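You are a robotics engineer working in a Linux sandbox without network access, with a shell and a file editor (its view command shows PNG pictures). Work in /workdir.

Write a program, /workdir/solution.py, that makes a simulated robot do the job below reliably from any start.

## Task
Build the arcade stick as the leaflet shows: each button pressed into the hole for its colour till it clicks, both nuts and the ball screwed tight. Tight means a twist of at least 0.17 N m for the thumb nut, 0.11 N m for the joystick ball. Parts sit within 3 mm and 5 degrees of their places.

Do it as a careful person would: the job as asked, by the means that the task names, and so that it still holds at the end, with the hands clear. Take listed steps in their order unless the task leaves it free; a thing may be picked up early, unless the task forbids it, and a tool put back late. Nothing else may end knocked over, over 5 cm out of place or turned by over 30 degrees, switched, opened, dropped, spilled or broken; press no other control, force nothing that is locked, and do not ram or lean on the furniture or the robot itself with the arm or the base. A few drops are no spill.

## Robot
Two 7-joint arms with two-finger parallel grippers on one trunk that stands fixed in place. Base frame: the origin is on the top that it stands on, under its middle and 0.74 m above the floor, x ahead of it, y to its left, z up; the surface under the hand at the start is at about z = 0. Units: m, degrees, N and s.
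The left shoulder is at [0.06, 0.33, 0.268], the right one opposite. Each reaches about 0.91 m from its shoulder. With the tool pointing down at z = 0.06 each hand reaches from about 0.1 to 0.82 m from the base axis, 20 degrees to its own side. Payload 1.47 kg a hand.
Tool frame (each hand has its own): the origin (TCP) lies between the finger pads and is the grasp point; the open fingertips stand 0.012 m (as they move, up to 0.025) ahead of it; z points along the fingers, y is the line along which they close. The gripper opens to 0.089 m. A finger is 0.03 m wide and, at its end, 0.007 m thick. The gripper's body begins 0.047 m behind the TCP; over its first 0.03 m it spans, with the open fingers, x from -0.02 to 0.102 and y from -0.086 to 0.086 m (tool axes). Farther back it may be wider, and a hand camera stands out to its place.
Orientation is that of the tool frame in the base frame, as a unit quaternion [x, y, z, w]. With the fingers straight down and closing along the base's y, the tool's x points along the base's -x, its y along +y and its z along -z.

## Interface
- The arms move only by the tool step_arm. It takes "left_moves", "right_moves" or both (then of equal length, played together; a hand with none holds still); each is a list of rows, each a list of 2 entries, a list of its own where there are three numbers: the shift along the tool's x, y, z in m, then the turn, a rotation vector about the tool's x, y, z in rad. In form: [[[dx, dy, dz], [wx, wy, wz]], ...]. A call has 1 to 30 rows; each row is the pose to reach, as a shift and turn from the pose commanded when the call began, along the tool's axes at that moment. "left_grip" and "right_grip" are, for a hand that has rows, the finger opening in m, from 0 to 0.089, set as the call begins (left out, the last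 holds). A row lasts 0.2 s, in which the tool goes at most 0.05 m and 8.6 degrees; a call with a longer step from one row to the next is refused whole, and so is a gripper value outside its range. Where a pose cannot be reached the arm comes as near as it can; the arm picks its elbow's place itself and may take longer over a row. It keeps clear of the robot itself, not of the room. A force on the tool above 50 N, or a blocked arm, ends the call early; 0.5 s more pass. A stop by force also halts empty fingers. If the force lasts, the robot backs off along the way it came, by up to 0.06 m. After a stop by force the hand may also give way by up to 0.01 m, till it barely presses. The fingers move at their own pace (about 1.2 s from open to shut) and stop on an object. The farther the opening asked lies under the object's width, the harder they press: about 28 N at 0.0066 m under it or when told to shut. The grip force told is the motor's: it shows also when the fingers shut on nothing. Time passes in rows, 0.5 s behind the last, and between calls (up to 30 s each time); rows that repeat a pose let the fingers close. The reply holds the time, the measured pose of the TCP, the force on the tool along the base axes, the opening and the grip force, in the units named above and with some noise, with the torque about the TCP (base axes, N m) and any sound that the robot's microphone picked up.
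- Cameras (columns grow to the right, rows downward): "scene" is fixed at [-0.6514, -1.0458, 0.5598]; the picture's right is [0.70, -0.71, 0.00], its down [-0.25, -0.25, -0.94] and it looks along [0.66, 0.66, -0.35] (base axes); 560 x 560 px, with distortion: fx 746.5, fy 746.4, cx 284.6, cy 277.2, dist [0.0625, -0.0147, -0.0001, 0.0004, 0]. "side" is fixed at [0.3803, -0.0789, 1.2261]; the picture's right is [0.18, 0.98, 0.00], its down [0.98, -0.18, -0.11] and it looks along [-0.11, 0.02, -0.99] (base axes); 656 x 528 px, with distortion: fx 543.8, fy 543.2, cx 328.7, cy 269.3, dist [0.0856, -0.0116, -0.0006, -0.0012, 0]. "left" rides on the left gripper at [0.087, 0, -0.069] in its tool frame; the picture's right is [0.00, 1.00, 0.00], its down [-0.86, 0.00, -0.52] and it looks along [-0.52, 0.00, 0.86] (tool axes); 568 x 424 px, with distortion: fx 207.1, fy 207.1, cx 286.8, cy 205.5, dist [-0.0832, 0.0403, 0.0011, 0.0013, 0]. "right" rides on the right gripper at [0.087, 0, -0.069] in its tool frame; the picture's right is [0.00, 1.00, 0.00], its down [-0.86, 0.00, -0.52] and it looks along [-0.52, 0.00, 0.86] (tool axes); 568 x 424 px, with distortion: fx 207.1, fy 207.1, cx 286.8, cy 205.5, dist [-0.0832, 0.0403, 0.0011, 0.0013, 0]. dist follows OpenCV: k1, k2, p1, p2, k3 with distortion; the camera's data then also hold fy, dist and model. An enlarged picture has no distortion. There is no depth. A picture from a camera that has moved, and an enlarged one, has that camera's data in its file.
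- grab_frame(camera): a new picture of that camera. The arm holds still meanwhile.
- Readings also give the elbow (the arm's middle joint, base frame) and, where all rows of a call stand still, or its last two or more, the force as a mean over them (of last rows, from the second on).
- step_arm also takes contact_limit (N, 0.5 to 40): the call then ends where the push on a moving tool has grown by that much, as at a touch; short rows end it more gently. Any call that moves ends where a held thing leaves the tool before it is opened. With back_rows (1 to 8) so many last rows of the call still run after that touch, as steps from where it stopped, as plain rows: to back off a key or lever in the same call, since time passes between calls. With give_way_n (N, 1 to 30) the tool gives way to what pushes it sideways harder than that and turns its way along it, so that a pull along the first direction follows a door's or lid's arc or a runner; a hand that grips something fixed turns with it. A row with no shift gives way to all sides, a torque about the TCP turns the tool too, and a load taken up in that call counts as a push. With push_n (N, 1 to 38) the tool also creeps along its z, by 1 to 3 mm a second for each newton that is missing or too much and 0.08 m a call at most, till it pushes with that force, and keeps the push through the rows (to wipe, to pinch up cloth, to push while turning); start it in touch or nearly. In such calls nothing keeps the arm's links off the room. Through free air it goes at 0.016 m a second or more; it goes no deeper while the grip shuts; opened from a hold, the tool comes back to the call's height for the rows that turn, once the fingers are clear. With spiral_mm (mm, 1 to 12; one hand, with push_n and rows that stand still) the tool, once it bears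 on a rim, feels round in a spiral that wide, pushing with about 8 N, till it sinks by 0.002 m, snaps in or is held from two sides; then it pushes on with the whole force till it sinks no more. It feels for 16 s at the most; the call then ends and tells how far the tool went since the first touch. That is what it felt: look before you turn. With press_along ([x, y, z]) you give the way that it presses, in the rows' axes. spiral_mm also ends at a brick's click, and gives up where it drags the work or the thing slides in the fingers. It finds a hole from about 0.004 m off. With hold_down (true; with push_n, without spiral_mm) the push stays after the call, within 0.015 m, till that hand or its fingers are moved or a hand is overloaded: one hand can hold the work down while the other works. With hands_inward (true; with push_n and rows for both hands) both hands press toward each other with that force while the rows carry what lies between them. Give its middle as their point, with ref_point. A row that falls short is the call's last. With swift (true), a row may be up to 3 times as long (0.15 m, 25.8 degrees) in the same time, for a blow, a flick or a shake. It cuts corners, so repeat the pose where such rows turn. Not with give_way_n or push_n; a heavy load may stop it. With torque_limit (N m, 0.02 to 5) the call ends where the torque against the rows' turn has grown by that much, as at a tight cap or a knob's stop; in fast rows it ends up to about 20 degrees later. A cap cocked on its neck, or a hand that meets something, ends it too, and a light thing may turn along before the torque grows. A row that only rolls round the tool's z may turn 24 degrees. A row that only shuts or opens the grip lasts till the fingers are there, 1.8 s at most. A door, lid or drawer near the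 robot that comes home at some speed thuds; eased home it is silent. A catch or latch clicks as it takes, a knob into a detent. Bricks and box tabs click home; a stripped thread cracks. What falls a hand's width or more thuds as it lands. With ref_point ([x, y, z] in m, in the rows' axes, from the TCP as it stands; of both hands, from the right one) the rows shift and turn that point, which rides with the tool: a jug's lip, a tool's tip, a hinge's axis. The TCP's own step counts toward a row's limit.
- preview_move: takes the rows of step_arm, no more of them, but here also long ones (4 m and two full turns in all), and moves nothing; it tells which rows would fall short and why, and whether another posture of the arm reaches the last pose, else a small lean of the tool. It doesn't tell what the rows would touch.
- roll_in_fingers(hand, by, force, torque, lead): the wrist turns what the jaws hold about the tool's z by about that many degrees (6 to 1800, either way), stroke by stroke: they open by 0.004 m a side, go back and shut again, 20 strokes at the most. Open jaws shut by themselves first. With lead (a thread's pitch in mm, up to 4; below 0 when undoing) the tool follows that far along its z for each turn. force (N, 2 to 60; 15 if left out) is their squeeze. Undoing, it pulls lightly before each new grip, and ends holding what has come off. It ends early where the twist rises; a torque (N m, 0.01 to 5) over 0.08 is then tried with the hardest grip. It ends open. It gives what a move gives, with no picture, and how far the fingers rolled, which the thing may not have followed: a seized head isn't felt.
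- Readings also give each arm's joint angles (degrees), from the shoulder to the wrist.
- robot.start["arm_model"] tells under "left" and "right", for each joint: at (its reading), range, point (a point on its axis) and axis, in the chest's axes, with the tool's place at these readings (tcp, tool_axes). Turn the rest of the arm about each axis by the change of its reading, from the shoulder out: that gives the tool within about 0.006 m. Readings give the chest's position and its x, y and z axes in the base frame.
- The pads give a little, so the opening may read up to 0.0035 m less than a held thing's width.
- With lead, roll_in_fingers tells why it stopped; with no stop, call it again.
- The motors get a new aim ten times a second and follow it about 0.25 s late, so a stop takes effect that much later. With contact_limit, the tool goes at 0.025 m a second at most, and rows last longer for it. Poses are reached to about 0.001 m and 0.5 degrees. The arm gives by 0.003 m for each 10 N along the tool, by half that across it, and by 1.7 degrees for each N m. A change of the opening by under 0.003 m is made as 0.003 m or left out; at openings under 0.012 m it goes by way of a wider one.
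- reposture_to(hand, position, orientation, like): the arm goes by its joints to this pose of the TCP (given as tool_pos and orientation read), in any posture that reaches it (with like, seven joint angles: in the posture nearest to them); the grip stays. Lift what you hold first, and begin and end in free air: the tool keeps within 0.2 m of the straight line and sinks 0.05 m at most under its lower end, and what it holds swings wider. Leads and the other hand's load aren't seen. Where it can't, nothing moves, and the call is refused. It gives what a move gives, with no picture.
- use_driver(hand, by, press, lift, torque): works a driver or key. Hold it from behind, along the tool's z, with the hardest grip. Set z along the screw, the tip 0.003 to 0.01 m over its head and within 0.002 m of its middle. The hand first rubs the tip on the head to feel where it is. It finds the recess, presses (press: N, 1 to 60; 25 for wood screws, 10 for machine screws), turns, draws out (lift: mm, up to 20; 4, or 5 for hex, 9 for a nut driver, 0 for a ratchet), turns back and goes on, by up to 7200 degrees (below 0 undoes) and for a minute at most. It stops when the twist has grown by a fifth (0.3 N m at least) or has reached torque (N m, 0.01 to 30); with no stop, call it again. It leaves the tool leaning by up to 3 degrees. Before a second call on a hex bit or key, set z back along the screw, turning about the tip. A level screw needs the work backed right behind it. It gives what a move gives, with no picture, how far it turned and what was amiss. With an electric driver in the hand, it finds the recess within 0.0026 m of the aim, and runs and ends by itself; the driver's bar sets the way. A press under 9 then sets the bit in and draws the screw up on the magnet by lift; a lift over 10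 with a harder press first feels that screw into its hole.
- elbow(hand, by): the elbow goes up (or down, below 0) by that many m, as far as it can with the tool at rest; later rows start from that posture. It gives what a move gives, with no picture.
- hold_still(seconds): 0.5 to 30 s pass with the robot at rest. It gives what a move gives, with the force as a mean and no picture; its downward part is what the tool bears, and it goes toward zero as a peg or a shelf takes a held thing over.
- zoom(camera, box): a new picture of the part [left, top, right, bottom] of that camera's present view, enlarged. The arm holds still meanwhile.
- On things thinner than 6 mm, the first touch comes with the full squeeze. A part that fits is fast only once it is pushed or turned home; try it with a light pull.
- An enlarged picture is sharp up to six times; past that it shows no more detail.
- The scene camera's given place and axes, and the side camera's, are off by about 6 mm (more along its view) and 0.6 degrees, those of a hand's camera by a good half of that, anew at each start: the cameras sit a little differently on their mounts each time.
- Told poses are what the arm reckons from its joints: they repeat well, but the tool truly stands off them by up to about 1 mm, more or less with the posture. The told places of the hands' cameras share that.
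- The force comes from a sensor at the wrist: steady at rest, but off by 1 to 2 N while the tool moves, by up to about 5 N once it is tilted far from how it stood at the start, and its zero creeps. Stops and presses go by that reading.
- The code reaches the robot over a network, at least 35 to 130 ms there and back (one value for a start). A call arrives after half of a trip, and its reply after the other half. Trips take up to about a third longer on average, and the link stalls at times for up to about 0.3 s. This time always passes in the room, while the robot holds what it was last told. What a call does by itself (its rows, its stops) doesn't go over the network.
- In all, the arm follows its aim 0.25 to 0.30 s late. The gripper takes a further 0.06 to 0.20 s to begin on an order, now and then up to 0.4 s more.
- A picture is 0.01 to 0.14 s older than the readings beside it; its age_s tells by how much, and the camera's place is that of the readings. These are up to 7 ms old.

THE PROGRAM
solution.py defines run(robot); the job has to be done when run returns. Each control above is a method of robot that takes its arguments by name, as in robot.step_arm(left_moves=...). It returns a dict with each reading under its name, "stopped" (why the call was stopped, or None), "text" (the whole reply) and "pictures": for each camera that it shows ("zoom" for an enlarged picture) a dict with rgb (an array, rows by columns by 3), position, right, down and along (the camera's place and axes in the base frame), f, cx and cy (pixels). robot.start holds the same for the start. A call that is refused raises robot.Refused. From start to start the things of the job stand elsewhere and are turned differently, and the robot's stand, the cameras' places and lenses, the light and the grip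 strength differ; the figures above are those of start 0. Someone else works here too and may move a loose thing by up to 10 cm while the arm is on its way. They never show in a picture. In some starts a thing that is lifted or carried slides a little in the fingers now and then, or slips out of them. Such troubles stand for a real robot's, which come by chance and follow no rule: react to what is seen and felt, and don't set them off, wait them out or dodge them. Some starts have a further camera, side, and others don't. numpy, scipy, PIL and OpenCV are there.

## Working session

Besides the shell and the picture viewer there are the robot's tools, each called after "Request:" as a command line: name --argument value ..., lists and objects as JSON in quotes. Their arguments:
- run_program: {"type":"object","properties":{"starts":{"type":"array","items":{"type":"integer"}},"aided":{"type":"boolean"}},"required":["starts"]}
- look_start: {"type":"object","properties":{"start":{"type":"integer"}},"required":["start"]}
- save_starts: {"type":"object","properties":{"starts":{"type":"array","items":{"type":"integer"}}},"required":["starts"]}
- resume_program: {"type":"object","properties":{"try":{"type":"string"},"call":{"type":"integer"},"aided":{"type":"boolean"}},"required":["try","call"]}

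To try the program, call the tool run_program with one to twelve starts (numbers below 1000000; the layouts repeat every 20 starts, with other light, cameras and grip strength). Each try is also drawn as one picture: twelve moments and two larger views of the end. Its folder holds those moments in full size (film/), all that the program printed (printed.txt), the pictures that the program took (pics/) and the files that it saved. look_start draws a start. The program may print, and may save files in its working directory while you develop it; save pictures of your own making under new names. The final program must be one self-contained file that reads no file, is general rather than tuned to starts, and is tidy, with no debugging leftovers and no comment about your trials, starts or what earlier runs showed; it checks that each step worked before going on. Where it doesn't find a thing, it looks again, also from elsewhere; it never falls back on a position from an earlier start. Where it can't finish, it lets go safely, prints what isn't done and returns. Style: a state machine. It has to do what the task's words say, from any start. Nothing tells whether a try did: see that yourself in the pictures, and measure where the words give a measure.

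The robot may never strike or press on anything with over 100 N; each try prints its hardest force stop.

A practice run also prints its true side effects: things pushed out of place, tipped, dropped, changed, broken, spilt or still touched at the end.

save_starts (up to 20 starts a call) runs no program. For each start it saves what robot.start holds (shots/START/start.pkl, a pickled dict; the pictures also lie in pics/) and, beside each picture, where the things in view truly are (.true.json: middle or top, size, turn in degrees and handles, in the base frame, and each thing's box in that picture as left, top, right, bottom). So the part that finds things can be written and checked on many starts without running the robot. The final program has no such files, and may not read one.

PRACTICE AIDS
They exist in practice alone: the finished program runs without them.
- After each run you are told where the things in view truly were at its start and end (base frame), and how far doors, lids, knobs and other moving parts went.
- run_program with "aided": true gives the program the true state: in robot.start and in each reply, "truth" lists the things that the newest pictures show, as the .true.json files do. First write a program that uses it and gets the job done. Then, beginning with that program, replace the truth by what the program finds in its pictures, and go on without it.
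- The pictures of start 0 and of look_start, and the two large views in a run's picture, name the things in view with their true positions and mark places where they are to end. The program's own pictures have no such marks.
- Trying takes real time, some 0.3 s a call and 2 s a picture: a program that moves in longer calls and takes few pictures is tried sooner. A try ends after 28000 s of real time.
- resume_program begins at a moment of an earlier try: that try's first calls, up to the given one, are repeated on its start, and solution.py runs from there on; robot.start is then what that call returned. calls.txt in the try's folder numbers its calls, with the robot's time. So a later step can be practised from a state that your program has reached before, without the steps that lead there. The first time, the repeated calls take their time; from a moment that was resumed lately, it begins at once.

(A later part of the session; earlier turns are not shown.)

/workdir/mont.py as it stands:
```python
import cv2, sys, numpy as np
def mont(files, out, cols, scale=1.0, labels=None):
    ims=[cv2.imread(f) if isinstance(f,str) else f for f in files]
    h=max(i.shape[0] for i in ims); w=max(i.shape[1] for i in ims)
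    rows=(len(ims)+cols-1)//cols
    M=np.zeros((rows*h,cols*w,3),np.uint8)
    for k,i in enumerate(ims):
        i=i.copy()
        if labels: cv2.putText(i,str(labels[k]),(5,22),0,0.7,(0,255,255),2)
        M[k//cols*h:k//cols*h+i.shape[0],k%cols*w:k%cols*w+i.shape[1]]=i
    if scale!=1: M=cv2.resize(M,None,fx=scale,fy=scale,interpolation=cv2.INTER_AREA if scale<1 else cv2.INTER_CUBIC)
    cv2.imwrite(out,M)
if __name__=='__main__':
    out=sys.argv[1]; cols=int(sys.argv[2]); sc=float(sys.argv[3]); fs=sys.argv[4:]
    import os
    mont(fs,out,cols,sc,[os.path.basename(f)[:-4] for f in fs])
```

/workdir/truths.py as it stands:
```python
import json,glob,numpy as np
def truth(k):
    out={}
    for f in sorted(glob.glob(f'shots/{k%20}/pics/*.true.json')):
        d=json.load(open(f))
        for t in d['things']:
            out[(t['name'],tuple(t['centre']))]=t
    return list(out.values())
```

```bash
cd /workdir && cat exph.py exp_full1.py && cat off.py t3.py
```

```text
def go(a, T, like=None):
    a.reposture(T, a.chain.upright(T) if like is None else like)
def travel(a, T, z=.2):
    if a.aim.p[2] < z-.002: a.move(a.aim.raised(z-a.aim.p[2]))
    H = T.raised(max(0, z-T.p[2])); go(a, H)
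    if H.p[2] > T.p[2]+1e-4: a.move(T)
def corners(T, solid):
    return T(np.concatenate([solid.ring(z).points for z in (solid.z0, solid.z1)]))
def pgrip(A, B, lean=45, depth=10.5*MM):
    A, B = np.array([*A, 0])*MM, np.array([*B, 0])*MM; d = gap(A, B)
    return tool_at((A+B)/2-UP*depth, heading(B-A)+90, lean) @ Pose([.015, 0, -fingertips(d-.03)]), d
def bestyaw(a, poses_of, yaws):
    def m(y):
        qs = [a.chain.upright(T) for T in poses_of(y)]
        return max(999 if q is None else abs(q[6]) for q in qs)
    return min(yaws, key=m)
def setup(robot):
    L, R = Arm(robot, 'left'), Arm(robot, 'right')
    R.mount = np.r_[np.array([1.72, -.5, .35])*MM, np.radians([.17, .14, -.18])]; R.gains = np.array([1.31, 1.38, 1.47])
    L.mount = np.r_[np.array([2.49, -5.79, -2.45])*MM, np.radians([-.26, .3, .18])]; L.gains = np.array([1.36, 1.45, 1.58])
    return L, R, {L: L.polar(-5, .38, .33), R: R.polar(-65, .38, .33)}, flat(.25, -.1, 0, -90.2)
def inhand(a, model, G, views, sigma=freedom((3, .7, 2), (.5, 3, .5))):
    """fit in a frame with the tool's yaw"""
    g = a.tool @ G.inverse(); Y = flat(0, 0, 0, tool_yaw(G))
    f = fit_model(lambda eye: [Edges(Y.inverse()(e.points), e.tangents @ Y.R, e.outward @ Y.R, e.contrast, e.valid) for e in model(Y(eye))], g @ Y, views, sigma, 3*MM)
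    E = (g @ Y).inverse() @ f.pose; note('held', mm(E.p), np.degrees(rotation_vector(E.R)).round(2), round(f.support, 2), f.count)
    return (f.pose @ Y.inverse()).inverse() @ a.tool
def see_panel(a, P, v, blockers=()):
    f = fit_model(panel_model, P, v, freedom((3, 3, 2), (0, 0, 1)), 2.5*MM, blockers); note('panel', show(f.pose), round(f.support, 2), f.count); return f.pose
def fetch(a, name, model, solid, P, tips, width, opening, yaw=None, sig=freedom((5, 5, 2), (0, 0, 0)), squeeze=0):
    yaw = heading(P.p-a.base)+180 if yaw is None else yaw
    P = flat(*P.p, yaw); G = tool_at(UP*(tips*MM+fingertips(width*MM)), 0)
    a.grip(opening*MM); travel(a, (P @ G).raised(.09)); a.look(); z = a.zoom(corners(P, solid), 15*MM)
    f = fit_model(model, P, [z], sig); note(name, show(f.pose), round(f.support, 2), f.count); P = f.pose
    a.move((P @ G).raised(.035)); z = a.zoom(corners(P, solid), 10*MM)
    f = fit_model(model, P, [z], sig, 2*MM); note(name, show(f.pose), round(f.support, 2), f.count); P = f.pose
    a.move(P @ G, contact_limit=8); a.grip(squeeze); a.move(a.aim.raised(.04)); z = a.zoom(corners(a.tool @ G.inverse(), solid), 10*MM)
    return inhand(a, model, G, [z])
def bring(a, model, solid, G, panel, at, z, yaw=None, blockers=()):
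    """hover with the part's foot at z over the panel; returns seat (panel level) and G"""
    p = panel(np.array([*at, 0])*MM); yaw = heading(p-a.base)+180 if yaw is None else yaw
    travel(a, flat(*p, yaw).raised(z+.03) @ G); v = a.look(); H = a.tool @ G.inverse()
    panel = see_panel(a, panel, [v], [(H, [solid])]+list(blockers))
    seat = flat(*panel(np.array([*at, 0])*MM), yaw); a.move(seat.raised(z) @ G); H = a.tool @ G.inverse()
    v = a.look(); zz = a.zoom(np.vstack([corners(H, solid), corners(seat, solid)]), 10*MM); G = inhand(a, model, G, [zz])
    panel = see_panel(a, panel, [v, zz], [(H, [solid])]+list(blockers))
    return flat(*panel(np.array([*at, 0])*MM), yaw), G
def where(a, G, seat):
    note('foot', mm(seat.inverse()((a.tool @ G.inverse()).p)))
def pick(a, name, model, solid, P, tips, width, opening, hue, hz, **k):
    for _ in range(3):
        try: return fetch(a, name, model, solid, P, tips, width, opening, **k)
        except Trouble as e:
            note('TROUBLE', str(e)[:100]); a.line(a.aim.raised(.06), grip=.06)
            c = [p for p, l, w in patches(a.look(), hue, hz*MM) if gap(p.p, P.p) < .08 and l < .06]
            if c: P = flat(*min(c, key=lambda p: gap(p.p, P.p)).p[:2], P.p[2])
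def roll(a, **k):
    r = a.call('roll_in_fingers', hand=a.name, **k); a.aim = a.tool; return r

def go(a, T, like=None):
    a.reposture(T, a.chain.upright(T) if like is None else like)
def travel(a, T, z=.17):
    if a.aim.p[2] < z-.002: a.move(a.aim.raised(z-a.aim.p[2]))
    H = T.raised(max(0, z-T.p[2])); go(a, H)
    if H.p[2] > T.p[2]+1e-4: a.move(T)
def corners(T, solid):
    return T(np.concatenate([solid.ring(z).points for z in (solid.z0, solid.z1)]))
def pgrip(A, B, lean=45, depth=8*MM):
    A, B = np.array([*A, 0])*MM, np.array([*B, 0])*MM; d = gap(A, B)
    return tool_at((A+B)/2-UP*depth, heading(B-A)+90, lean) @ Pose([.015, 0, -fingertips(d-.03)]), d
def bestyaw(a, poses_of, yaws):
    def m(y):
        qs = [a.chain.upright(T) for T in poses_of(y)]
        return max(999 if q is None else abs(q[6]) for q in qs)
    return min(yaws, key=m)
def run(robot):
    L, R = Arm(robot, 'left'), Arm(robot, 'right')
    for a in (R, L):
        a.move(Pose(a.polar(heading(a.aim.p-a.base), min(0.38, gap(a.aim.p, a.base)), 0.33).p, a.aim.R))
    park = {L: L.polar(-5, .38, .33), R: R.polar(-65, .38, .33)}
    go(R, park[R]); go(L, L.polar(-65, .36, .33, 0, 22)); case = find_case(L.look())
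    for a in (L, R):
        d = case.p-a.base; r = np.clip(gap(case.p, a.base), .27, .56); vs = []
        for turn, z in ((0, .24), (120, .24), (60, .15), (-60, .15), (-120, .24)):
            go(a, a.polar(heading(d), r, z, turn)); vs.append(a.look())
        a.mount, case = measure_mount(vs, case); a.gains = table_gains(vs[0], case)
        note(a.name, 'mount', mm(a.mount[:3]), np.degrees(a.mount[3:]).round(2), show(case), a.gains)
        go(a, park[a])
    # board
    a = L; travel(a, tool_at([.448, .173, .16], 90)); v = a.look(); f = find_board(v); note('board', show(f.pose), f.support)
    z = a.zoom(corners(f.pose, CARD), 8*MM); f = best_fit(board_model, either_way(f.pose), [z], freedom((5, 5, 5), (5, 5, 3)), 3*MM); note('board', show(f.pose), f.support)
    B = f.pose; goal = case @ flat(.04, 0, RAIL_Z*MM)
    g = lambda y: tool_at(UP*(4*MM+fingertips(.016)), y)
    y = bestyaw(a, lambda y: [B @ g(y), goal @ g(y)], (0, 180)); G = g(y)
    a.grip(.034); travel(a, (B @ G).nudged([0, 0, -.05, 0, 0, 0])); v = a.look(); z = a.zoom(corners(B, CARD), 8*MM)
    f = fit_model(board_model, B, [z], freedom((5, 5, 5), (5, 5, 3)), 3*MM); note('board', show(f.pose), f.support); B = f.pose
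    a.move(B @ G, contact_limit=8); a.grip(0); a.move(a.aim.raised(.05))
    travel(a, (goal @ G).raised(.05)); v = a.look()
    f = fit_model(board_model, a.tool @ G.inverse(), [v], freedom((3, 3, 3), (3, 3, 3)), 3*MM); G2 = f.pose.inverse() @ a.tool
    note('held', show(G2 @ G.inverse()), f.support)
    c = fit_model(case_model, case, [v], freedom((3, 3, 3), (0, 0, 1)), 2*MM, [(f.pose, [CARD, BLOCK])]); note('case', show(c.pose), c.support, c.count)
    goal = c.pose @ flat(.04, 0, RAIL_Z*MM)
    a.move((goal @ G2).raised(.016)); a.look(); a.line((goal @ G2).raised(-.004), contact_limit=5); note('seat', mm((a.tool @ G2.inverse()).p-goal.p))
    a.grip(.03); a.move(a.aim.raised(.08)); a.look(); travel(a, park[a])
    # joystick
    a = R; J = flat(.407, .025, 0, 130); goal = case @ flat(-.085, -.008, FLOOR_Z*MM)
    g = lambda y: tool_at(UP*(20*MM+fingertips(.054)), y)
    y = bestyaw(a, lambda y: [J @ g(y)], (0, 90, 180, 270)); G = g(y)
    a.grip(.075); travel(a, (J @ G).raised(.11)); a.look(); z = a.zoom(corners(J, BODY), 25*MM)
    f = fit_model(joystick_model, J, [z], freedom((5, 5, 5), (0, 0, 5))); note('joy', show(f.pose), f.support); J = f.pose
    a.move((J @ G).raised(.05)); a.look(); a.zoom(corners(J, BODY), 25*MM)
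    a.move(J @ G, contact_limit=8); a.grip(0); a.move(a.aim.raised(.05))
    y2 = bestyaw(a, lambda y: [goal @ g(y)], (0, 180)); goal = goal @ flat(0, 0, 0, y2-y)
    travel(a, (goal @ G).raised(.05)); v = a.look(); H = a.tool @ G.inverse(); z = a.zoom(corners(H, BODY), 15*MM)
    f = fit_model(joystick_model, H, [z], freedom((3, 3, 3), (2, 2, 2)), 3*MM); G2 = f.pose.inverse() @ a.tool; note('held', show(G2 @ G.inverse()), f.support)
    c = fit_model(case_model, case, [v], freedom((3, 3, 3), (0, 0, 1)), 2*MM, [(H, [BODY]), (case @ flat(.04, 0, RAIL_Z*MM), [CARD, BLOCK])]); note('case', show(c.pose), c.support, c.count)
    goal = c.pose @ flat(-.085, -.008, FLOOR_Z*MM, y2-y)
    a.move((goal @ G2).raised(.014)); a.look(); a.zoom(corners(goal, BODY), 15*MM); a.line((goal @ G2).raised(-.004), contact_limit=6); note('seat', mm((a.tool @ G2.inverse()).p-goal.p))
    a.grip(.066); a.move(a.aim.raised(.1)); a.look()
    # panel
    P = flat(.226, .211, .028, -100); G, d = pgrip((-15, 5), (61, -20)); goal = case.raised(PANEL_Z*MM)
    note([None if q is None else q.round() for q in (a.chain.upright(P @ G), a.chain.upright(goal @ G))])
    a.grip(d-.007); travel(a, (goal @ G).raised(.07), .2); v = a.look()
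    c = fit_model(case_model, case, [v], freedom((3, 3, 3), (0, 0, 1)), 2*MM, [(case @ flat(-.085, -.008, .008), [BODY]), (case @ flat(.04, 0, RAIL_Z*MM), [CARD, BLOCK])]); note('case', show(c.pose), c.support, c.count)
    goal = c.pose.raised(PANEL_Z*MM)
    travel(a, (P @ G).raised(.06), .2); v = a.look()
    f = fit_model(panel_model, P, [v], freedom((5, 5, 5), (0, 0, 3))); note('panel', show(f.pose), f.support); P = f.pose
    a.move((P @ G).raised(.015)); a.move(P @ G, contact_limit=6); a.grip(0); a.grip(0); a.move(a.aim.raised(.08), .06)
    def held():
        v = a.look(); f = fit_model(panel_model, a.tool @ G.inverse(), [v], freedom((4, 4, 4), (4, 4, 3))); G2 = f.pose.inverse() @ a.tool
        note('held', show(G @ G2.inverse()), f.support); return G2
    G2 = held(); a.move((goal @ G2).raised(.058), .1); G2 = held(); a.move((goal @ G2).raised(.016), .05); G2 = held(); a.move((goal @ G2).raised(.014), .05)
    a.line((goal @ G2).raised(-.004), contact_limit=5); note('seat', mm((a.tool @ G2.inverse()).p-goal.p)); held()
    a.grip(d-.012); a.move(a.aim.raised(.09)); a.look()
    pickle.dump((L.mount, R.mount, L.gains, R.gains, case.p, case.R), open('cal.pkl', 'wb'))
from scipy.optimize import least_squares
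import json,glob,os,pickle
for f in sorted(glob.glob('src/s[1-6]*.py')): exec(compile(open(f).read(),f,'exec'))
from mont import mont
from truths import truth
def pic(f):
    p=json.load(open(f[:-4]+'.json')); p['rgb']=cv2.imread(f)[...,::-1].copy(); return p
SURV={int(d.split('start')[1]):d for d in sorted(glob.glob('runs/009_*')+glob.glob('runs/010_*'))}
def survey(k): return [(os.path.basename(f)[4:-4],pic(f)) for f in sorted(glob.glob(SURV[k]+'/pics/*.png')) if not os.path.basename(f).startswith('000')]
def bgr(rgb): return np.clip(rgb,0,255).astype(np.uint8)[...,::-1].copy()
CASES={k:Pose(*v) for k,v in pickle.load(open('my/cases.pkl','rb')).items()}
def sviews(k):
    S=survey(k); G={}
    for h,i in(('left',0),('right',7)): G[h]=table_gains(View(S[i][1],OPEN),CASES[k])
    return [View(p,OPEN,np.zeros(6),G[h]) for h,p in S]
def tr(k,name): return [t for t in truth(k) if name in t['name']]
def draw(view,pose,groups,reach=1e-3,blockers=(),s=2):
    im=cv2.resize(bgr(view.rgb),None,fx=s,fy=s,interpolation=cv2.INTER_CUBIC)
    m=match_edges(view,pose,groups,reach,blockers)
    for p,q,f in zip(view.project(pose(m.points)),m.pixels,m.found):
        cv2.circle(im,tuple(np.int32(((p+.5)*s-.5)*16)),20,(0,255,255),-1,cv2.LINE_AA,4)
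        if f: cv2.circle(im,tuple(np.int32(((q+.5)*s-.5)*16)),14,(255,0,255),-1,cv2.LINE_AA,4)
    return im
C20={k:Pose(*v) for k,v in pickle.load(open('my/cases20.pkl','rb')).items()}
_s=pickle.load(open('shots/5/start.pkl','rb')); _chest=Pose(_s['chest position'],np.array(_s['chest axes']).T)
ch={h:Chain(_s['arm_model'][h],_chest) for h in('left','right')}
def rpic(run,n):
    p=dict(pickle.load(open(f'runs/{run}/pics.pkl','rb'))[n]); p['rgb']=cv2.imread(f'runs/{run}/p{n:04d}.png')[...,::-1].copy(); return p
M25={'right':np.r_[np.array([1.72,-.5,.35])*MM,np.radians([.17,.14,-.18])],'left':np.r_[np.array([2.49,-5.79,-2.45])*MM,np.radians([-.26,.3,.18])]}
G25={'right':np.array([1.31,1.38,1.47]),'left':np.array([1.36,1.45,1.58])}
def rview(run,n,M=M25,G=G25):
    p=rpic(run,n); return View(p,p['width'],M[p['hand']],G[p['hand']])
def mm(p): return np.round(np.asarray(p)*1e3,2)
def show(T): return f'{mm(T.p)} yaw {T.yaw:.2f} tilt {T.tilt:.2f}'
np.set_printoptions(suppress=True,linewidth=170)
def dims(make,p0,views,pose,free=(1,1,.3),reach=(3,2,1.2,.8),prior=3.):
    """fit shape parameters p (mm) and the place; make(p) -> model"""
    x=np.r_[p0,0,0,0].astype(float); n=len(p0); x0=x.copy()
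    for r in reach:
        P=pose.shifted(x[n:]*MM); eyes=[P.inverse()(v.pose.p) for v in views]
        ms=[match_edges(v,P,make(x[:n])(e),r*MM) for v,e in zip(views,eyes)]
        def err(y):
            Q=pose.shifted(y[n:]*MM); out=[]
            for v,e,m in zip(views,eyes,ms):
                pts=np.concatenate([g.points for g in make(y[:n])(e)])
                if len(pts)<=m.index.max(): return np.full(N,1e3)
                out.append((np.sum((v.project(Q(pts[m.index]))-m.pixels)*m.normals,1)/m.scale*1e3)[m.found]/.1)
            return np.concatenate(out+[(y[:n]-x0[:n])/prior,y[n:]/np.array(free)/3])
        N=sum(m.found.sum() for m in ms)+len(x)
        x=least_squares(err,x,loss='soft_l1',diff_step=None).x
    return x[:n].round(2),pose.shifted(x[n:]*MM),np.median(np.abs(err(x)))*.1
def cal(run):
    c,p=pickle.load(open(f'runs/{run}/cal.pkl','rb')); return {h:c[h][0] for h in c},{h:c[h][1] for h in c},Pose(*p)
def cview(run,n): return rview(run,n,*cal(run)[:2])
def wides(run):
    L=open(f'runs/{run}/log.txt').read().split('\n'); P=pickle.load(open(f'runs/{run}/pics.pkl','rb'))
    ns=[int(l.split()[0][1:]) for l in L if 'grab_frame' in l]
    return {n:cview(run,n) for n in ns if P[n]['position'][2]>.4}
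def recal(run):
    M,G,case=cal(run); L=open(f'runs/{run}/log.txt').read().split('\n'); P=pickle.load(open(f'runs/{run}/pics.pkl','rb'))
    ns=[int(l.split()[0][1:]) for l in L if 'grab_frame' in l]
    G={h:table_gains([View(rpic(run,n),OPEN,M[h]) for n in ns if P[n]['hand']==h and P[n]['position'][2]<.4][:5],case) for h in M}
    return M,G,case,{n:rview(run,n,M,G) for n in ns if P[n]['position'][2]>.4}
exec(open('off.py').read())
import time,sys
class FakeRobot: start=pickle.load(open('shots/5/start.pkl','rb'))
NAMES={'circuit board':BOARD,'joystick unit':JOYSTICK,'button panel':PANEL,'shaft sleeve':SHAFT_SLEEVE,'dust washer':DUST_WASHER,'thumb nut':THUMB_NUT,'start button':START,
 **{f'{h} arcade button':BUTTONS[h.replace('white','grey')] for h in('orange','teal','purple','white')}}
def world(k):
    arms=[Arm(FakeRobot,h) for h in('left','right')]; sc=Scene([a.base for a in arms]); sc.case=C20[k]
    xy=sc.grid.xy; cy=sc.case.p[1]; sc.heights[:]=0; sc.table=(xy[...,0]>-.06)&(np.abs(xy[...,1]-cy)<.7)&(xy[...,0]<.8)
    leaf=(xy[...,0]>sc.case.p[0]+.3)&(np.abs(xy[...,1]-cy+.04)<.21); sc.heights[leaf]=.2
    for t in truth(k):
        kind=NAMES[t['name']]; z=t['foot_top_z'][1] if kind is PANEL else .01 if kind is BOARD else t['foot_top_z'][0]
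        sc.loose.append(Part(kind,flat(*t['centre'][:2],z,t['yaw'])))
    return arms,sc,Planner(arms,sc)
if __name__=='__main__':
  for k in map(int,sys.argv[1:]):
    arms,sc,pl=world(k); t0=time.time(); out=[]
    for step in leaflet_steps(['orange','teal','grey','purple','teal','purple','orange','grey'])[:-1]:
        s=''
        for n in range(3):
            c=[(pl.plan(p,sc.case@step.pose),p) for p in sc.loose if p.kind is step.kind]; c=[x for x in c if x[0]]
            if not c: s+='NONE'; break
            m,p=min(c,key=lambda x:x[0].cost); T0,T1=m.start@m.grasp.tool,m.goal@m.grasp.tool
            s+=f"{m.arm.name[0]}{'' if m.seats else '*'}{m.cost:.0f}"+(f"[{m.arm.bearing(T0)[2]:.0f},{m.arm.bearing(T1)[2]:.0f},w{m.grasp.width*1e3:.0f}]" if p.kind is PANEL else '')+('/' if not m.grasp.can_seat else '')
            if m.seats: sc.loose.remove(p); break
            p.pose=m.goal
        sc.seated.append(step); out.append(step.kind.name[:3]+':'+s)
    print(k,f'{time.time()-t0:.0f}s',*out,flush=True)
```

```bash
cd /workdir && ls runs | tr '\n' ' ' && for r in runs/019* runs/021*; do echo == $r; cut -c1-260 $r/log.txt | tail -70; done
```

```text
002_start0 003_start0 004_start0 005_start0 006_start0 007_start1 008_start1 009_start24 009_start29 010_start21 010_start23 010_start25 010_start26 010_start31 010_start35 010_start37 010_start38 011_start25 012_start25 013_start25 014_start25 015_start25 016_start25 017_start25 018_start25 019_start25 020_start25 021_start25 022_start42 022_start47 022_start49 022_start51 022_start53 022_start57 == runs/019_start25
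#396 595s step r  p 243.1,-14.4,170.3 q 56,-15,4,142,1,54,-1 F -0.1,-0.1,-0.7 T 0.00,-0.01,-0.01 w 54.8/0 
#397 598s repo r  p 403.6,-475.5,169.7 q -22,-14,-2,142,-0,52,0 F -0.1,-0.2,-1.1 T 0.02,-0.01,-0.02 w 54.8/0 
#398 599s step r  p 403.6,-475.2,131.2 q -21,-10,-2,145,-0,45,0 F -0.3,-0.2,-0.7 T 0.01,-0.05,0.01 w 54.8/0 
#399 599s grab_frame right
#400 599s zoom right
>> washer [ 403.04 -476.51   18.39] yaw 157.15 tilt 0.00 1.0 74
#401 600s step r  p 402.7,-476.9,76.6 q -21,-2,-2,148,0,35,-0 F 0.3,-0.4,-0.6 T 0.04,0.02,-0.02 w 54.8/0 
#402 600s zoom right
>> washer [ 403.08 -476.72   18.74] yaw 157.15 tilt 0.00 0.86 64
#403 603s step r {'contact_limit': 8} p 403.2,-476.9,42.1 q -21,4,-2,149,0,28,-1 F -0.1,-0.4,-0.8 T 0.05,-0.01,0.00 w 54.8/0 
#404 604s step r {'right_grip': 0.0} p 403.2,-476.9,42.1 q -21,4,-2,149,0,28,-1 F -0.4,-0.6,-1.1 T 0.07,-0.05,0.00 w 35.1/27 
#405 606s step r  p 403.3,-476.8,82.6 q -21,-3,-2,148,-0,35,-0 F 0.2,-0.2,-1.0 T 0.01,0.04,0.00 w 35.1/28 
#406 606s zoom right
>> held [ 0.39  0.39 -0.41] [ 0.33  0.08 -0.  ] 0.92 57
#407 607s step r  p 403.3,-476.3,170.7 q -21,-14,-2,142,-1,52,0 F 0.4,0.0,-1.3 T -0.01,0.05,-0.01 w 35.1/28 
#408 610s repo r  p 241.6,-14.2,169.6 q 58,-16,2,143,1,53,-1 F 0.4,-0.4,-0.9 T 0.04,0.06,0.00 w 35.1/28 
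#409 611s step r  p 242.2,-15.4,143.7 q 58,-13,2,146,1,48,-1 F -0.1,-0.3,-0.8 T 0.02,-0.01,0.01 w 35.1/28 
#410 611s grab_frame right
>> panel [ 250.85 -101.19   50.47] yaw -89.80 tilt 0.00 0.68 110
#411 612s step r  p 242.9,-15.9,113.6 q 57,-10,2,148,1,42,-1 F 0.1,-0.4,-0.8 T 0.04,0.01,0.00 w 35.1/28 
#412 612s grab_frame right
#413 612s zoom right
>> held [ 0.39  0.23 -0.16] [ 0.27 -0.48  0.  ] 0.89 55
>> panel [ 251.18 -101.42   50.39] yaw -89.81 tilt 0.00 0.66 120
#414 614s step r {'contact_limit': 4} p 242.8,-16.0,98.1 q 57,-8,3,149,1,38,-2 F 0.7,-0.2,-1.1 T 0.03,0.11,-0.01 w 35.1/28 stopped in row 2 (right hand): TOUCH
>> foot [ 0.39  0.12 23.96]
#415 614s zoom right
#416 632s step r {'push_n': 8, 'spiral_mm': 2} p 244.6,-15.0,75.1 q 55,-4,5,150,1,33,1 F -0.9,2.3,3.5 T 0.00,-0.03,0.03 w 35.1/28 the right tool went since the first touch: [0.0017, 0.0004, 0.0001]
>> foot [-1.44  1.2   0.96]
#417 633s step r {'contact_limit': 4} p 244.3,-15.7,74.9 q 55,-4,5,150,1,34,0 F -0.5,-0.7,0.7 T -0.08,-0.01,-0.03 w 35.1/28 stopped in row 2 (right hand): TOUCH
>> foot [-0.62  1.31  0.77]
#418 635s step r {'right_grip': 0.045} p 244.4,-15.5,75.0 q 55,-4,5,150,1,33,0 F 0.0,-0.1,-0.8 T 0.00,-0.02,0.00 w 45.2/0 
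#419 636s step r  p 244.3,-15.8,134.9 q 54,-12,5,147,2,45,-0 F 0.2,-0.1,-1.1 T 0.00,0.03,0.00 w 45.2/0 
#420 636s zoom right
#421 638s step r {'right_grip': 0.055} p 244.4,-15.7,134.8 q 54,-12,5,147,2,45,-0 F 0.3,-0.2,-0.8 T 0.02,0.04,-0.01 w 55.1/0 
#422 639s step r  p 244.4,-15.4,170.1 q 54,-16,5,144,2,52,-0 F 0.2,-0.2,-0.7 T 0.01,0.04,0.00 w 55.1/0 
#423 641s repo r  p 88.1,-141.9,169.9 q 80,-62,2,171,1,72,-1 F 0.3,-0.2,-0.9 T 0.01,0.04,-0.01 w 55.1/0 
#424 642s step r  p 88.2,-142.3,122.3 q 80,-59,2,177,2,62,-2 F 0.1,-0.3,-1.0 T 0.03,0.02,0.00 w 55.1/0 
#425 642s grab_frame right
#426 642s zoom right
>> ball [  88.37 -147.27   -1.69] yaw -98.50 tilt 0.00 0.96 46
#427 644s step r  p 88.4,-147.4,66.1 q 124,-76,-65,179,-64,77,41 F -0.3,0.0,-1.0 T -0.02,-0.05,0.00 w 55.1/0 
#428 644s zoom right
>> ball [  87.63 -148.31   -1.89] yaw -98.50 tilt 0.00 0.98 47
#429 646s step r {'contact_limit': 8} p 88.2,-148.6,30.2 q 125,-68,-77,180,-77,68,44 F -0.2,0.0,-0.8 T -0.01,-0.02,0.00 w 55.1/0 
#430 648s step r {'right_grip': 0.0} p 88.2,-148.6,30.3 q 125,-68,-77,180,-77,68,44 F -0.2,-0.4,-0.4 T 0.02,-0.05,-0.01 w 33.9/28 
#431 650s step r  p 87.8,-148.6,70.9 q 123,-77,-63,179,-63,77,41 F 0.2,-0.1,-1.3 T -0.01,0.03,-0.01 w 33.9/28 
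#432 650s zoom right
>> held [-0.94  0.61  1.47] [-0.09 -0.26 -0.  ] 0.86 38
#433 651s step r  p 87.7,-148.5,170.4 q 131,-83,-40,168,-40,93,42 F 0.0,-0.3,-1.4 T 0.02,-0.01,0.00 w 33.9/28 
#434 655s repo r  p 242.9,-16.4,169.7 q 59,-16,1,144,1,52,-101 F 0.0,-0.4,-1.7 T 0.03,-0.01,-0.01 w 33.6/28 
#435 656s step r  p 242.8,-16.3,150.9 q 59,-14,1,146,1,48,-101 F 0.1,-0.3,-1.4 T 0.02,0.02,-0.01 w 33.6/28 
#436 656s grab_frame right
>> panel [ 251.11 -100.58   50.36] yaw -89.95 tilt 0.00 0.71 217
#437 657s step r  p 244.0,-16.4,121.5 q 58,-11,1,148,1,43,-101 F 0.2,-0.3,-1.5 T 0.04,0.03,-0.01 w 33.6/28 
#438 657s grab_frame right
#439 657s zoom right
>> held [-1.01 -0.11 -0.36] [ 0.02 -0.28  0.  ] 0.81 35
>> panel [ 251.07 -100.56   50.28] yaw -89.87 tilt 0.00 0.66 257
#440 659s step r {'contact_limit': 4} p 244.8,-16.4,112.0 q 58,-10,1,148,1,41,-101 F -0.2,-0.5,0.2 T 0.09,-0.01,-0.01 w 33.6/27 stopped in row 1 (right hand): TOUCH
>> foot [-0.08  0.55 30.42]
#441 659s zoom right
#442 676s step r {'push_n': 6, 'spiral_mm': 2} p 245.5,-16.2,111.9 q 57,-9,2,148,1,41,-102 F -1.5,1.0,2.9 T 0.01,0.16,0.02 w 33.6/28 the right tool went since the first touch: [0.0006, 0.0001, -0.0001]
>> foot [ 0.5   1.03 30.33]
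#443 678s step r {'push_n': 4} p 243.1,-17.4,112.1 q 47,-10,12,148,4,41,-4 F -7.1,0.1,3.2 T 0.02,0.27,0.04 w 33.6/28 
>> foot [ 1.26  0.21 30.5 ]
#444 679s step r {'push_n': 4} p 243.3,-13.9,111.8 q 36,-10,23,148,7,41,94 F -8.4,6.3,2.7 T -0.01,0.20,0.02 w 33.6/28 
>> foot [ 1.11  0.72 30.19]
#445 680s step r {'contact_limit': 3} p 243.2,-14.9,111.6 q 36,-10,23,148,7,41,94 F 0.2,-0.7,-1.2 T -0.06,-0.04,-0.02 w 33.6/28 stopped in row 2 (right hand): TOUCH
>> foot [ 1.42 -0.19 29.99]
== runs/021_start25
#523 858s zoom right
>> button [ 233.32 -591.14    0.2 ] yaw 123.81 tilt 0.00 0.87 61
#524 859s step r  p 233.5,-590.8,85.0 q -55,-15,-1,159,-0,36,-0 F -0.1,0.2,-0.8 T -0.04,-0.02,0.00 w 45.2/0 
#525 859s zoom right
>> button [ 233.2  -591.06   -0.08] yaw 123.81 tilt 0.00 0.85 63
#526 861s step r {'contact_limit': 8} p 233.0,-591.1,49.8 q -55,-8,-2,161,-0,27,-0 F 0.6,-0.2,-1.1 T 0.01,0.07,0.00 w 45.2/0 
#527 863s step r {'right_grip': 0.0} p 233.0,-591.1,49.8 q -55,-8,-2,161,-0,27,-0 F 0.7,0.0,-1.2 T -0.02,0.09,0.00 w 24.4/28 
#528 864s step r  p 233.2,-591.0,90.3 q -55,-16,-2,159,-1,37,0 F 0.9,0.1,-0.9 T -0.03,0.12,-0.01 w 24.4/28 
#529 864s zoom right
>> held [ 0.4   0.32 -1.41] [-0.05  2.01  0.  ] 0.78 42
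#530 866s step r  p 233.4,-591.1,200.3 q -56,-30,-0,149,-0,60,-0 F 1.0,-0.4,-1.0 T 0.03,0.13,-0.01 w 24.4/28 
#531 869s repo r  p 231.1,-123.7,200.2 q 50,-41,0,156,1,64,50 F 0.7,-0.1,-1.0 T 0.00,0.09,0.00 w 24.1/28 
#532 870s step r  p 231.1,-124.2,134.2 q 49,-34,1,164,1,50,50 F 0.7,0.2,-1.1 T -0.05,0.10,-0.01 w 24.1/28 
#533 870s grab_frame right
>> panel [ 252.09 -101.46   49.86] yaw -90.42 tilt 0.00 0.46 165
#534 872s step r  p 231.6,-124.9,103.8 q 49,-30,1,167,1,43,49 F 0.4,0.1,-1.3 T -0.03,0.06,-0.01 w 24.1/28 
#535 872s grab_frame right
#536 872s zoom right
>> held [-0.1   0.31 -2.24] [ 0.02  1.5  -0.  ] 0.77 41
>> panel [ 252.26 -101.43   50.34] yaw -90.38 tilt 0.00 0.5 199
#537 872s zoom right
>> held [-0.06  0.25 -1.67] [0. 0. 0.] 0.63 32
#538 873s step r  p 231.9,-123.4,104.2 q 49,-29,2,166,1,43,49 F 0.4,0.3,-1.0 T -0.07,0.05,-0.01 w 24.1/28 
#539 875s step r {'contact_limit': 6} p 232.4,-124.0,82.6 q 48,-25,2,168,2,37,49 F 0.3,0.1,0.6 T -0.10,0.11,0.00 w 24.1/27 stopped in row 2 (right hand): TOUCH
>> foot [ -0.25  -0.14 -19.33]
#540 875s zoom right
#541 878s step r {'push_n': 38} p 232.8,-124.0,79.3 q 48,-24,2,168,2,36,49 F -11.8,-13.6,38.8 T -0.44,0.38,-0.06 w 24.4/28 heard: snap
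>> foot [ -0.44   0.16 -22.62]
#542 878s zoom right
#543 879s step r {'contact_limit': 3} p 232.8,-124.1,79.3 q 48,-24,2,168,2,36,49 F -8.1,-9.8,27.8 T -0.34,0.38,-0.05 w 24.4/28 
>> foot [ -0.44   0.16 -22.63]
#544 881s step r {'right_grip': 0.03} p 232.8,-124.2,79.2 q 48,-24,2,168,2,36,49 F 0.7,0.1,-0.8 T -0.03,0.10,-0.01 w 29.9/0 
#545 882s step r  p 232.1,-124.6,110.1 q 48,-30,2,166,2,44,49 F 1.0,0.4,-0.8 T -0.07,0.15,0.00 w 29.9/0 
#546 882s zoom right
#547 884s step r {'right_grip': 0.0} p 232.1,-124.5,110.1 q 48,-30,2,166,2,44,49 F 0.9,0.5,-0.9 T -0.10,0.14,0.00 w 0.0/22 
#548 885s step r  p 231.6,-124.9,199.2 q 47,-40,2,156,2,64,49 F 0.4,0.1,-1.2 T -0.04,0.08,0.00 w 0.0/22 
#549 886s repo r  p 271.8,-162.1,200.0 q 37,-40,1,156,1,64,38 F 0.2,0.5,-1.1 T -0.08,0.01,0.00 w 0.0/22 
#550 888s step r  p 270.8,-161.3,94.7 q 37,-27,2,167,2,40,38 F 0.4,0.3,-0.8 T -0.05,0.05,0.01 w 0.0/22 
#551 889s step r {'contact_limit': 3} p 271.5,-161.4,85.2 q 37,-25,2,167,2,38,37 F 0.6,0.5,0.1 T -0.09,0.12,-0.01 w 0.0/22 stopped in row 1 (right hand): TOUCH
>> top [0.39 0.17 0.64]
#552 892s step r {'push_n': 38} p 271.7,-161.2,84.7 q 36,-25,2,167,2,38,38 F -14.0,-11.3,38.3 T -0.41,0.40,-0.02 w 0.0/22 
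>> top [0.59 0.37 0.14]
#553 893s step r  p 271.0,-161.8,101.3 q 36,-28,2,166,2,42,37 F 0.5,0.1,-0.6 T -0.02,0.08,0.00 w 0.0/22 
#554 894s step r {'right_grip': 0.0} p 271.1,-161.7,101.4 q 36,-28,2,166,2,42,37 F 0.7,0.1,-0.6 T -0.01,0.10,0.00 w 0.0/21 
#555 896s step r  p 270.8,-162.6,199.7 q 36,-40,2,156,2,64,37 F 0.7,0.1,-0.9 T -0.04,0.08,0.00 w 0.0/22 
#556 897s repo r  p 270.9,-123.8,200.6 q 43,-34,2,152,1,62,44 F 0.6,0.1,-0.8 T -0.02,0.09,-0.01 w 0.0/22 
#557 898s step r  p 271.6,-123.8,94.8 q 42,-21,3,162,2,39,43 F 0.6,0.3,-0.4 T -0.06,0.10,-0.01 w 0.0/22 
#558 900s step r {'contact_limit': 3} p 270.6,-123.3,85.2 q 42,-19,3,163,2,36,43 F 0.6,0.4,-0.2 T -0.05,0.09,-0.01 w 0.0/22 stopped in row 1 (right hand): TOUCH
>> top [-0.44  0.27  0.64]
#559 902s step r {'push_n': 38} p 270.8,-123.0,84.7 q 42,-19,3,163,1,36,44 F -12.8,-12.2,37.4 T -0.42,0.33,-0.02 w 0.0/22 
>> top [-0.24  0.57  0.14]
#560 903s step r  p 271.9,-124.2,100.3 q 42,-22,3,162,2,40,42 F 0.5,0.1,-0.6 T -0.03,0.06,-0.01 w 0.0/22 
#561 905s step r {'right_grip': 0.0} p 271.9,-124.2,100.4 q 42,-22,3,162,2,40,42 F 0.5,0.5,-0.4 T -0.09,0.07,-0.01 w 0.0/22 
#562 906s step r  p 271.0,-124.7,201.0 q 41,-34,3,152,2,62,42 F 0.1,0.2,-0.8 T -0.04,0.01,-0.01 w 0.0/22 
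#563 907s repo r  p 303.2,-64.7,200.5 q 45,-19,2,141,1,58,47 F 0.4,-0.4,-0.2 T 0.05,0.04,0.00 w 0.0/22 
#564 909s step r  p 302.9,-65.3,94.3 q 44,-8,3,150,1,38,47 F 0.2,0.5,-0.6 T -0.09,0.04,0.00 w 0.0/21 
#565 910s step r {'contact_limit': 3} p 303.1,-65.3,85.5 q 44,-6,3,150,0,36,47 F 0.9,0.6,-0.8 T -0.08,0.12,-0.01 w 0.0/22 stopped in row 1 (right hand): TOUCH
>> top [0.16 0.21 0.94]
#566 913s step r {'push_n': 38} p 303.2,-65.0,85.0 q 44,-6,4,150,0,36,47 F -12.0,-13.0,37.1 T -0.42,0.34,-0.05 w 0.0/22 
>> top [0.26 0.51 0.44]
#567 914s step r  p 302.8,-66.9,99.0 q 44,-9,3,150,1,38,46 F 0.3,0.4,-1.1 T -0.08,0.03,0.00 w 0.0/23 
#568 915s step r {'right_grip': 0.0} p 302.9,-66.8,99.2 q 44,-9,3,150,1,38,46 F 0.3,0.1,-1.1 T -0.04,0.04,-0.01 w 0.0/22 
#569 917s step r  p 302.7,-66.5,200.2 q 43,-20,4,142,2,58,46 F 0.6,0.4,-0.8 T -0.09,0.08,-0.01 w 0.0/22 
#570 918s repo r  p 265.2,-199.6,199.7 q 33,-47,-0,160,-0,68,32 F 0.3,0.4,-1.0 T -0.06,0.04,0.00 w 0.0/22 
#571 920s step r  p 265.1,-200.1,94.7 q 32,-35,0,172,0,43,32 F 0.4,0.3,-0.4 T -0.04,0.04,-0.01 w 0.0/22 
#572 921s step r {'contact_limit': 3} p 265.1,-200.1,85.4 q 32,-33,1,172,0,40,32 F 0.4,0.4,0.3 T -0.08,0.06,-0.01 w 0.0/22 stopped in row 1 (right hand): TOUCH
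>> top [-0.07 -0.52  0.84]
#573 924s step r {'push_n': 38} p 265.4,-199.8,84.9 q 32,-32,1,172,0,40,32 F -15.1,-10.1,36.9 T -0.23,0.40,0.01 w 0.0/21 
>> top [ 0.23 -0.22  0.34]
#574 925s step r  p 264.8,-199.3,100.9 q 32,-36,1,172,1,44,32 F 0.8,0.3,-1.1 T -0.06,0.10,-0.01 w 0.0/22 
```

```bash
cd /workdir && cat exp1.py; cat runs/022_start42/log.txt | cut -c1-200 | head -60; cat runs/022_start42/printed.txt
```

```text
def run(robot):
    L, R, park, case = setup(robot); panel = flat(.251, -.1006, .0503, -89.9); a = R
    solid = cylinder(0, 0, 35, 0, 34); G = tool_at(UP*(8*MM+fingertips(.034)), 0)
    a.grip(.044); H = a.tool @ G.inverse(); f = fit_model(ball_model, H, [a.zoom(corners(H, solid), 10*MM)], freedom((3, 3, 2), (0, 0, 0))); note('ball', show(f.pose), f.support)
    a.move(flat(*f.pose.p, H.yaw) @ G)
    for k in range(3):
        r = roll(a, by=1800, torque=.17, lead=1)
        f = fit_model(ball_model, a.tool @ G.inverse(), [a.zoom(corners(a.tool @ G.inverse(), solid), 15*MM)], freedom((3, 3, 2), (0, 0, 0))); note('ball', show(f.pose), f.support)
        if 'twist' in r['text']: break
    a.grip(.05); a.move(a.aim.raised(.04))
    def button(P, hue, size, at, how):
        model = button_model(size, hue); solid = cylinder(0, 0, size+3.4, 0, 31)
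        G0 = tool_at(UP*(25*MM+fingertips((size-6)*MM)), 0)
        pick(a, 'button', model, solid, P, 25, size-6, 45, hue, 25)
        seat, G = bring(a, model, solid, G0, panel, at, .004, yaw=180)
        G = inhand(a, model, G0, [a.zoom(corners(seat, solid), 15*MM)], freedom((3, .7, 1), (0, 0, 0)))
        a.move(seat.raised(.002) @ G); a.line(seat.raised(-.024) @ G, contact_limit=6); where(a, G, seat); a.zoom(corners(seat, solid), 15*MM)
        if how == 'steps':
            T = a.aim
            for k in range(1, 30):
                a.play([T.raised(-k*.001)]*2)
                if a.reading('ft_force')[2] > 36: break
        elif how == 'limit':
            a.line(seat.raised(-.04) @ G, contact_limit=38)
        else: a.play([a.aim]*12, push_n=38)
        where(a, G, seat); a.zoom(corners(seat, solid), 15*MM); a.aim = a.tool
        a.line(a.aim.raised(.004), contact_limit=3); where(a, G, seat)
        a.grip(.03); a.line(a.aim.raised(.04)); a.zoom(corners(seat, solid), 15*MM)
    def press(at):
        seat = flat(*panel(np.array([*at, 0])*MM), 180); a.grip(0); T = seat @ tool_at(UP*(.010+fingertips(0)), 0)
        travel(a, T.raised(.01)); a.line(T.raised(-.01), contact_limit=3); note('top', mm(a.tool.p-T.p)); a.play([a.aim]*10, push_n=38); note('top', mm(a.tool.p-T.p)); a.line(T.raised(.03))
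    for job in (lambda: button(flat(.375, -.195), 'teal', 30, (99, 14), 'steps'), lambda: button(flat(.469, -.296), 'purple', 30, (61, -20), 'limit'), lambda: button(flat(.234, -.59), 'purple', 30, (23, -20), 'push'),
                lambda: press((61, 20)), lambda: press((23, 20)), lambda: press(START_AT), lambda: press((99, 14))):
        try: job()
        except Exception as e: note('FAILED', repr(e)[:200])
#1 1s step r  p 346.9,-81.3,330.4 q 36,-19,4,120,1,80,-140 F 0.3,0.4,-0.1 T -0.07,0.03,0.01 w 88.8/0 
#2 3s step l  p 392.7,295.0,330.2 q 57,-38,-36,126,-21,86,-152 F 0.0,0.0,-0.3 T -0.01,0.00,0.00 w 88.8/0 
#3 6s repo r  p 220.0,-674.8,330.1 q -66,-19,1,119,0,80,-0 F 0.1,-0.1,0.1 T 0.01,0.01,0.01 w 88.8/0 
#4 10s repo l  p 212.1,4.0,330.1 q 63,-41,1,143,1,57,-1 F -0.2,-0.1,-0.2 T 0.00,-0.03,0.02 w 88.8/0 
#5 10s grab_frame left
#6 13s repo l  p 355.2,123.6,329.7 q 34,-42,0,143,1,56,-0 F 0.1,-0.2,-0.5 T 0.00,-0.01,0.01 w 88.8/0 
#7 13s grab_frame left
#8 15s repo l  p 316.5,246.6,240.3 q 18,-42,0,150,0,71,-0 F 0.1,0.2,0.0 T -0.02,0.02,0.00 w 88.8/0 
#9 15s grab_frame left
#10 18s repo l  p 316.8,246.6,239.8 q 18,-42,0,150,0,72,120 F 0.0,0.0,-0.1 T 0.01,0.00,0.00 w 88.8/0 
#11 18s grab_frame left
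#12 20s repo l  p 317.2,246.2,149.2 q 17,-35,1,162,0,54,60 F -0.2,-0.1,-0.1 T 0.01,-0.02,0.01 w 88.8/0 
#13 20s grab_frame left
#14 24s repo l  p 316.6,246.1,149.6 q 19,-36,-1,162,-0,54,-60 F -0.1,0.1,-0.3 T -0.02,-0.02,0.00 w 88.8/0 
#15 24s grab_frame left
#16 26s repo l  p 316.6,246.5,240.3 q 19,-42,-1,150,-1,72,-119 F -0.1,-0.1,-0.3 T 0.01,-0.01,-0.01 w 88.8/0 
#17 26s grab_frame left
>> left mount [-1.21 -0.31  1.1 ] [-0.21  0.35  0.16] [299.78 249.66   0.  ] yaw -90.69 tilt 0.00 [1.01746912 1.15747829 1.26040043]
#18 30s repo l  p 153.3,-17.7,330.2 q 73,-41,1,143,1,56,-1 F -0.3,0.1,-0.3 T -0.03,-0.04,0.01 w 88.8/0 
#19 30s grab_frame left
#20 30s zoom left
>> blob orange [247.92 -47.31  15.  ] 988 ('orange button', '[244.56 -47.09   0.61] yaw 0.00 tilt 0.00')
#21 30s zoom left
>> blob orange [431.98 163.77  15.  ] 1412 ('orange button', '[429.29 163.29   0.01] yaw 0.00 tilt 0.00')
#22 30s zoom left
>> blob teal [ 133.93 -160.9    15.  ] 560 ('teal button', '[ 131.57 -157.73    0.07] yaw 0.00 tilt 0.00')
#23 30s zoom left
>> blob teal [ 260.08 -153.46   15.  ] 680 ('teal button', '[ 257.54 -151.73   -0.58] yaw 0.00 tilt 0.00')
#24 30s zoom left
>> blob purple [ 545.87 -211.52   15.  ] 1028 ('purple button', '[ 542.73 -209.78   -0.94] yaw 0.00 tilt 0.00')
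#25 30s zoom left
>> blob purple [522.24  72.81  15.  ] 948 ('purple button', '[518.37  72.49  -0.23] yaw 0.00 tilt 0.00')
#26 30s zoom left
>> blob red [ 452.42 -157.31   15.  ] 1248 ('washer', '[ 449.15 -155.76   17.87] yaw 0.00 tilt 0.00')
#27 30s zoom left
>> blob red [570.58 -80.22  15.  ] 1076 ('ball', '[575.55 -79.72  -5.37] yaw 0.00 tilt 0.00')
#28 30s zoom left
>> blob red [526.78  27.04  15.  ] 368 ('sleeve', '[525.11  27.51  -1.66] yaw 0.00 tilt 0.00')
#29 30s zoom left
>> blob red [393.36  52.3   15.  ] 704 ('start button', '[389.39  51.77   0.55] yaw 0.00 tilt 0.00')
#30 30s zoom left
>> blob grey [ -27.96 -325.25   15.  ] 628 None
#31 30s zoom left
>> blob grey [360.68 -63.53  15.  ] 960 ('white button', '[356.69 -62.84   0.91] yaw 0.00 tilt 0.00')
#32 30s zoom left
>> blob grey [218.55  52.1   15.  ] 892 ('white button', '[216.81  49.94   0.97] yaw 0.00 tilt 0.00')
#33 36s repo l  p 291.5,54.1,329.5 q 49,-41,1,143,1,56,-1 F 0.0,-0.4,-0.3 T 0.04,0.00,0.02 w 88.8/0 
#34 36s grab_frame left
#35 36s zoom left
>> blob orange [ -72.99 -240.12   15.  ] 1488 None
#36 36s zoom left
>> blob red [693.15 362.1   15.  ] 240 None
#37 36s zoom left
>> blob grey [ -34.72 -326.57   15.  ] 676 None
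#38 36s zoom left
>> blob grey [729.45 172.4   15.  ] 2488 None
#39 36s zoom left
>> blob grey [657.4  203.79  15.  ] 880 None
#40 36s zoom left
>> blob grey [624.19 211.17  15.  ] 400 None
None {'orange button': 2, 'teal button': 2, 'purple button': 2, 'washer': 1, 'ball': 1, 'sleeve': 1, 'start button': 1, 'white button': 2, 'board': 1, 'panel': 1, 'thumb nut': 2}
```

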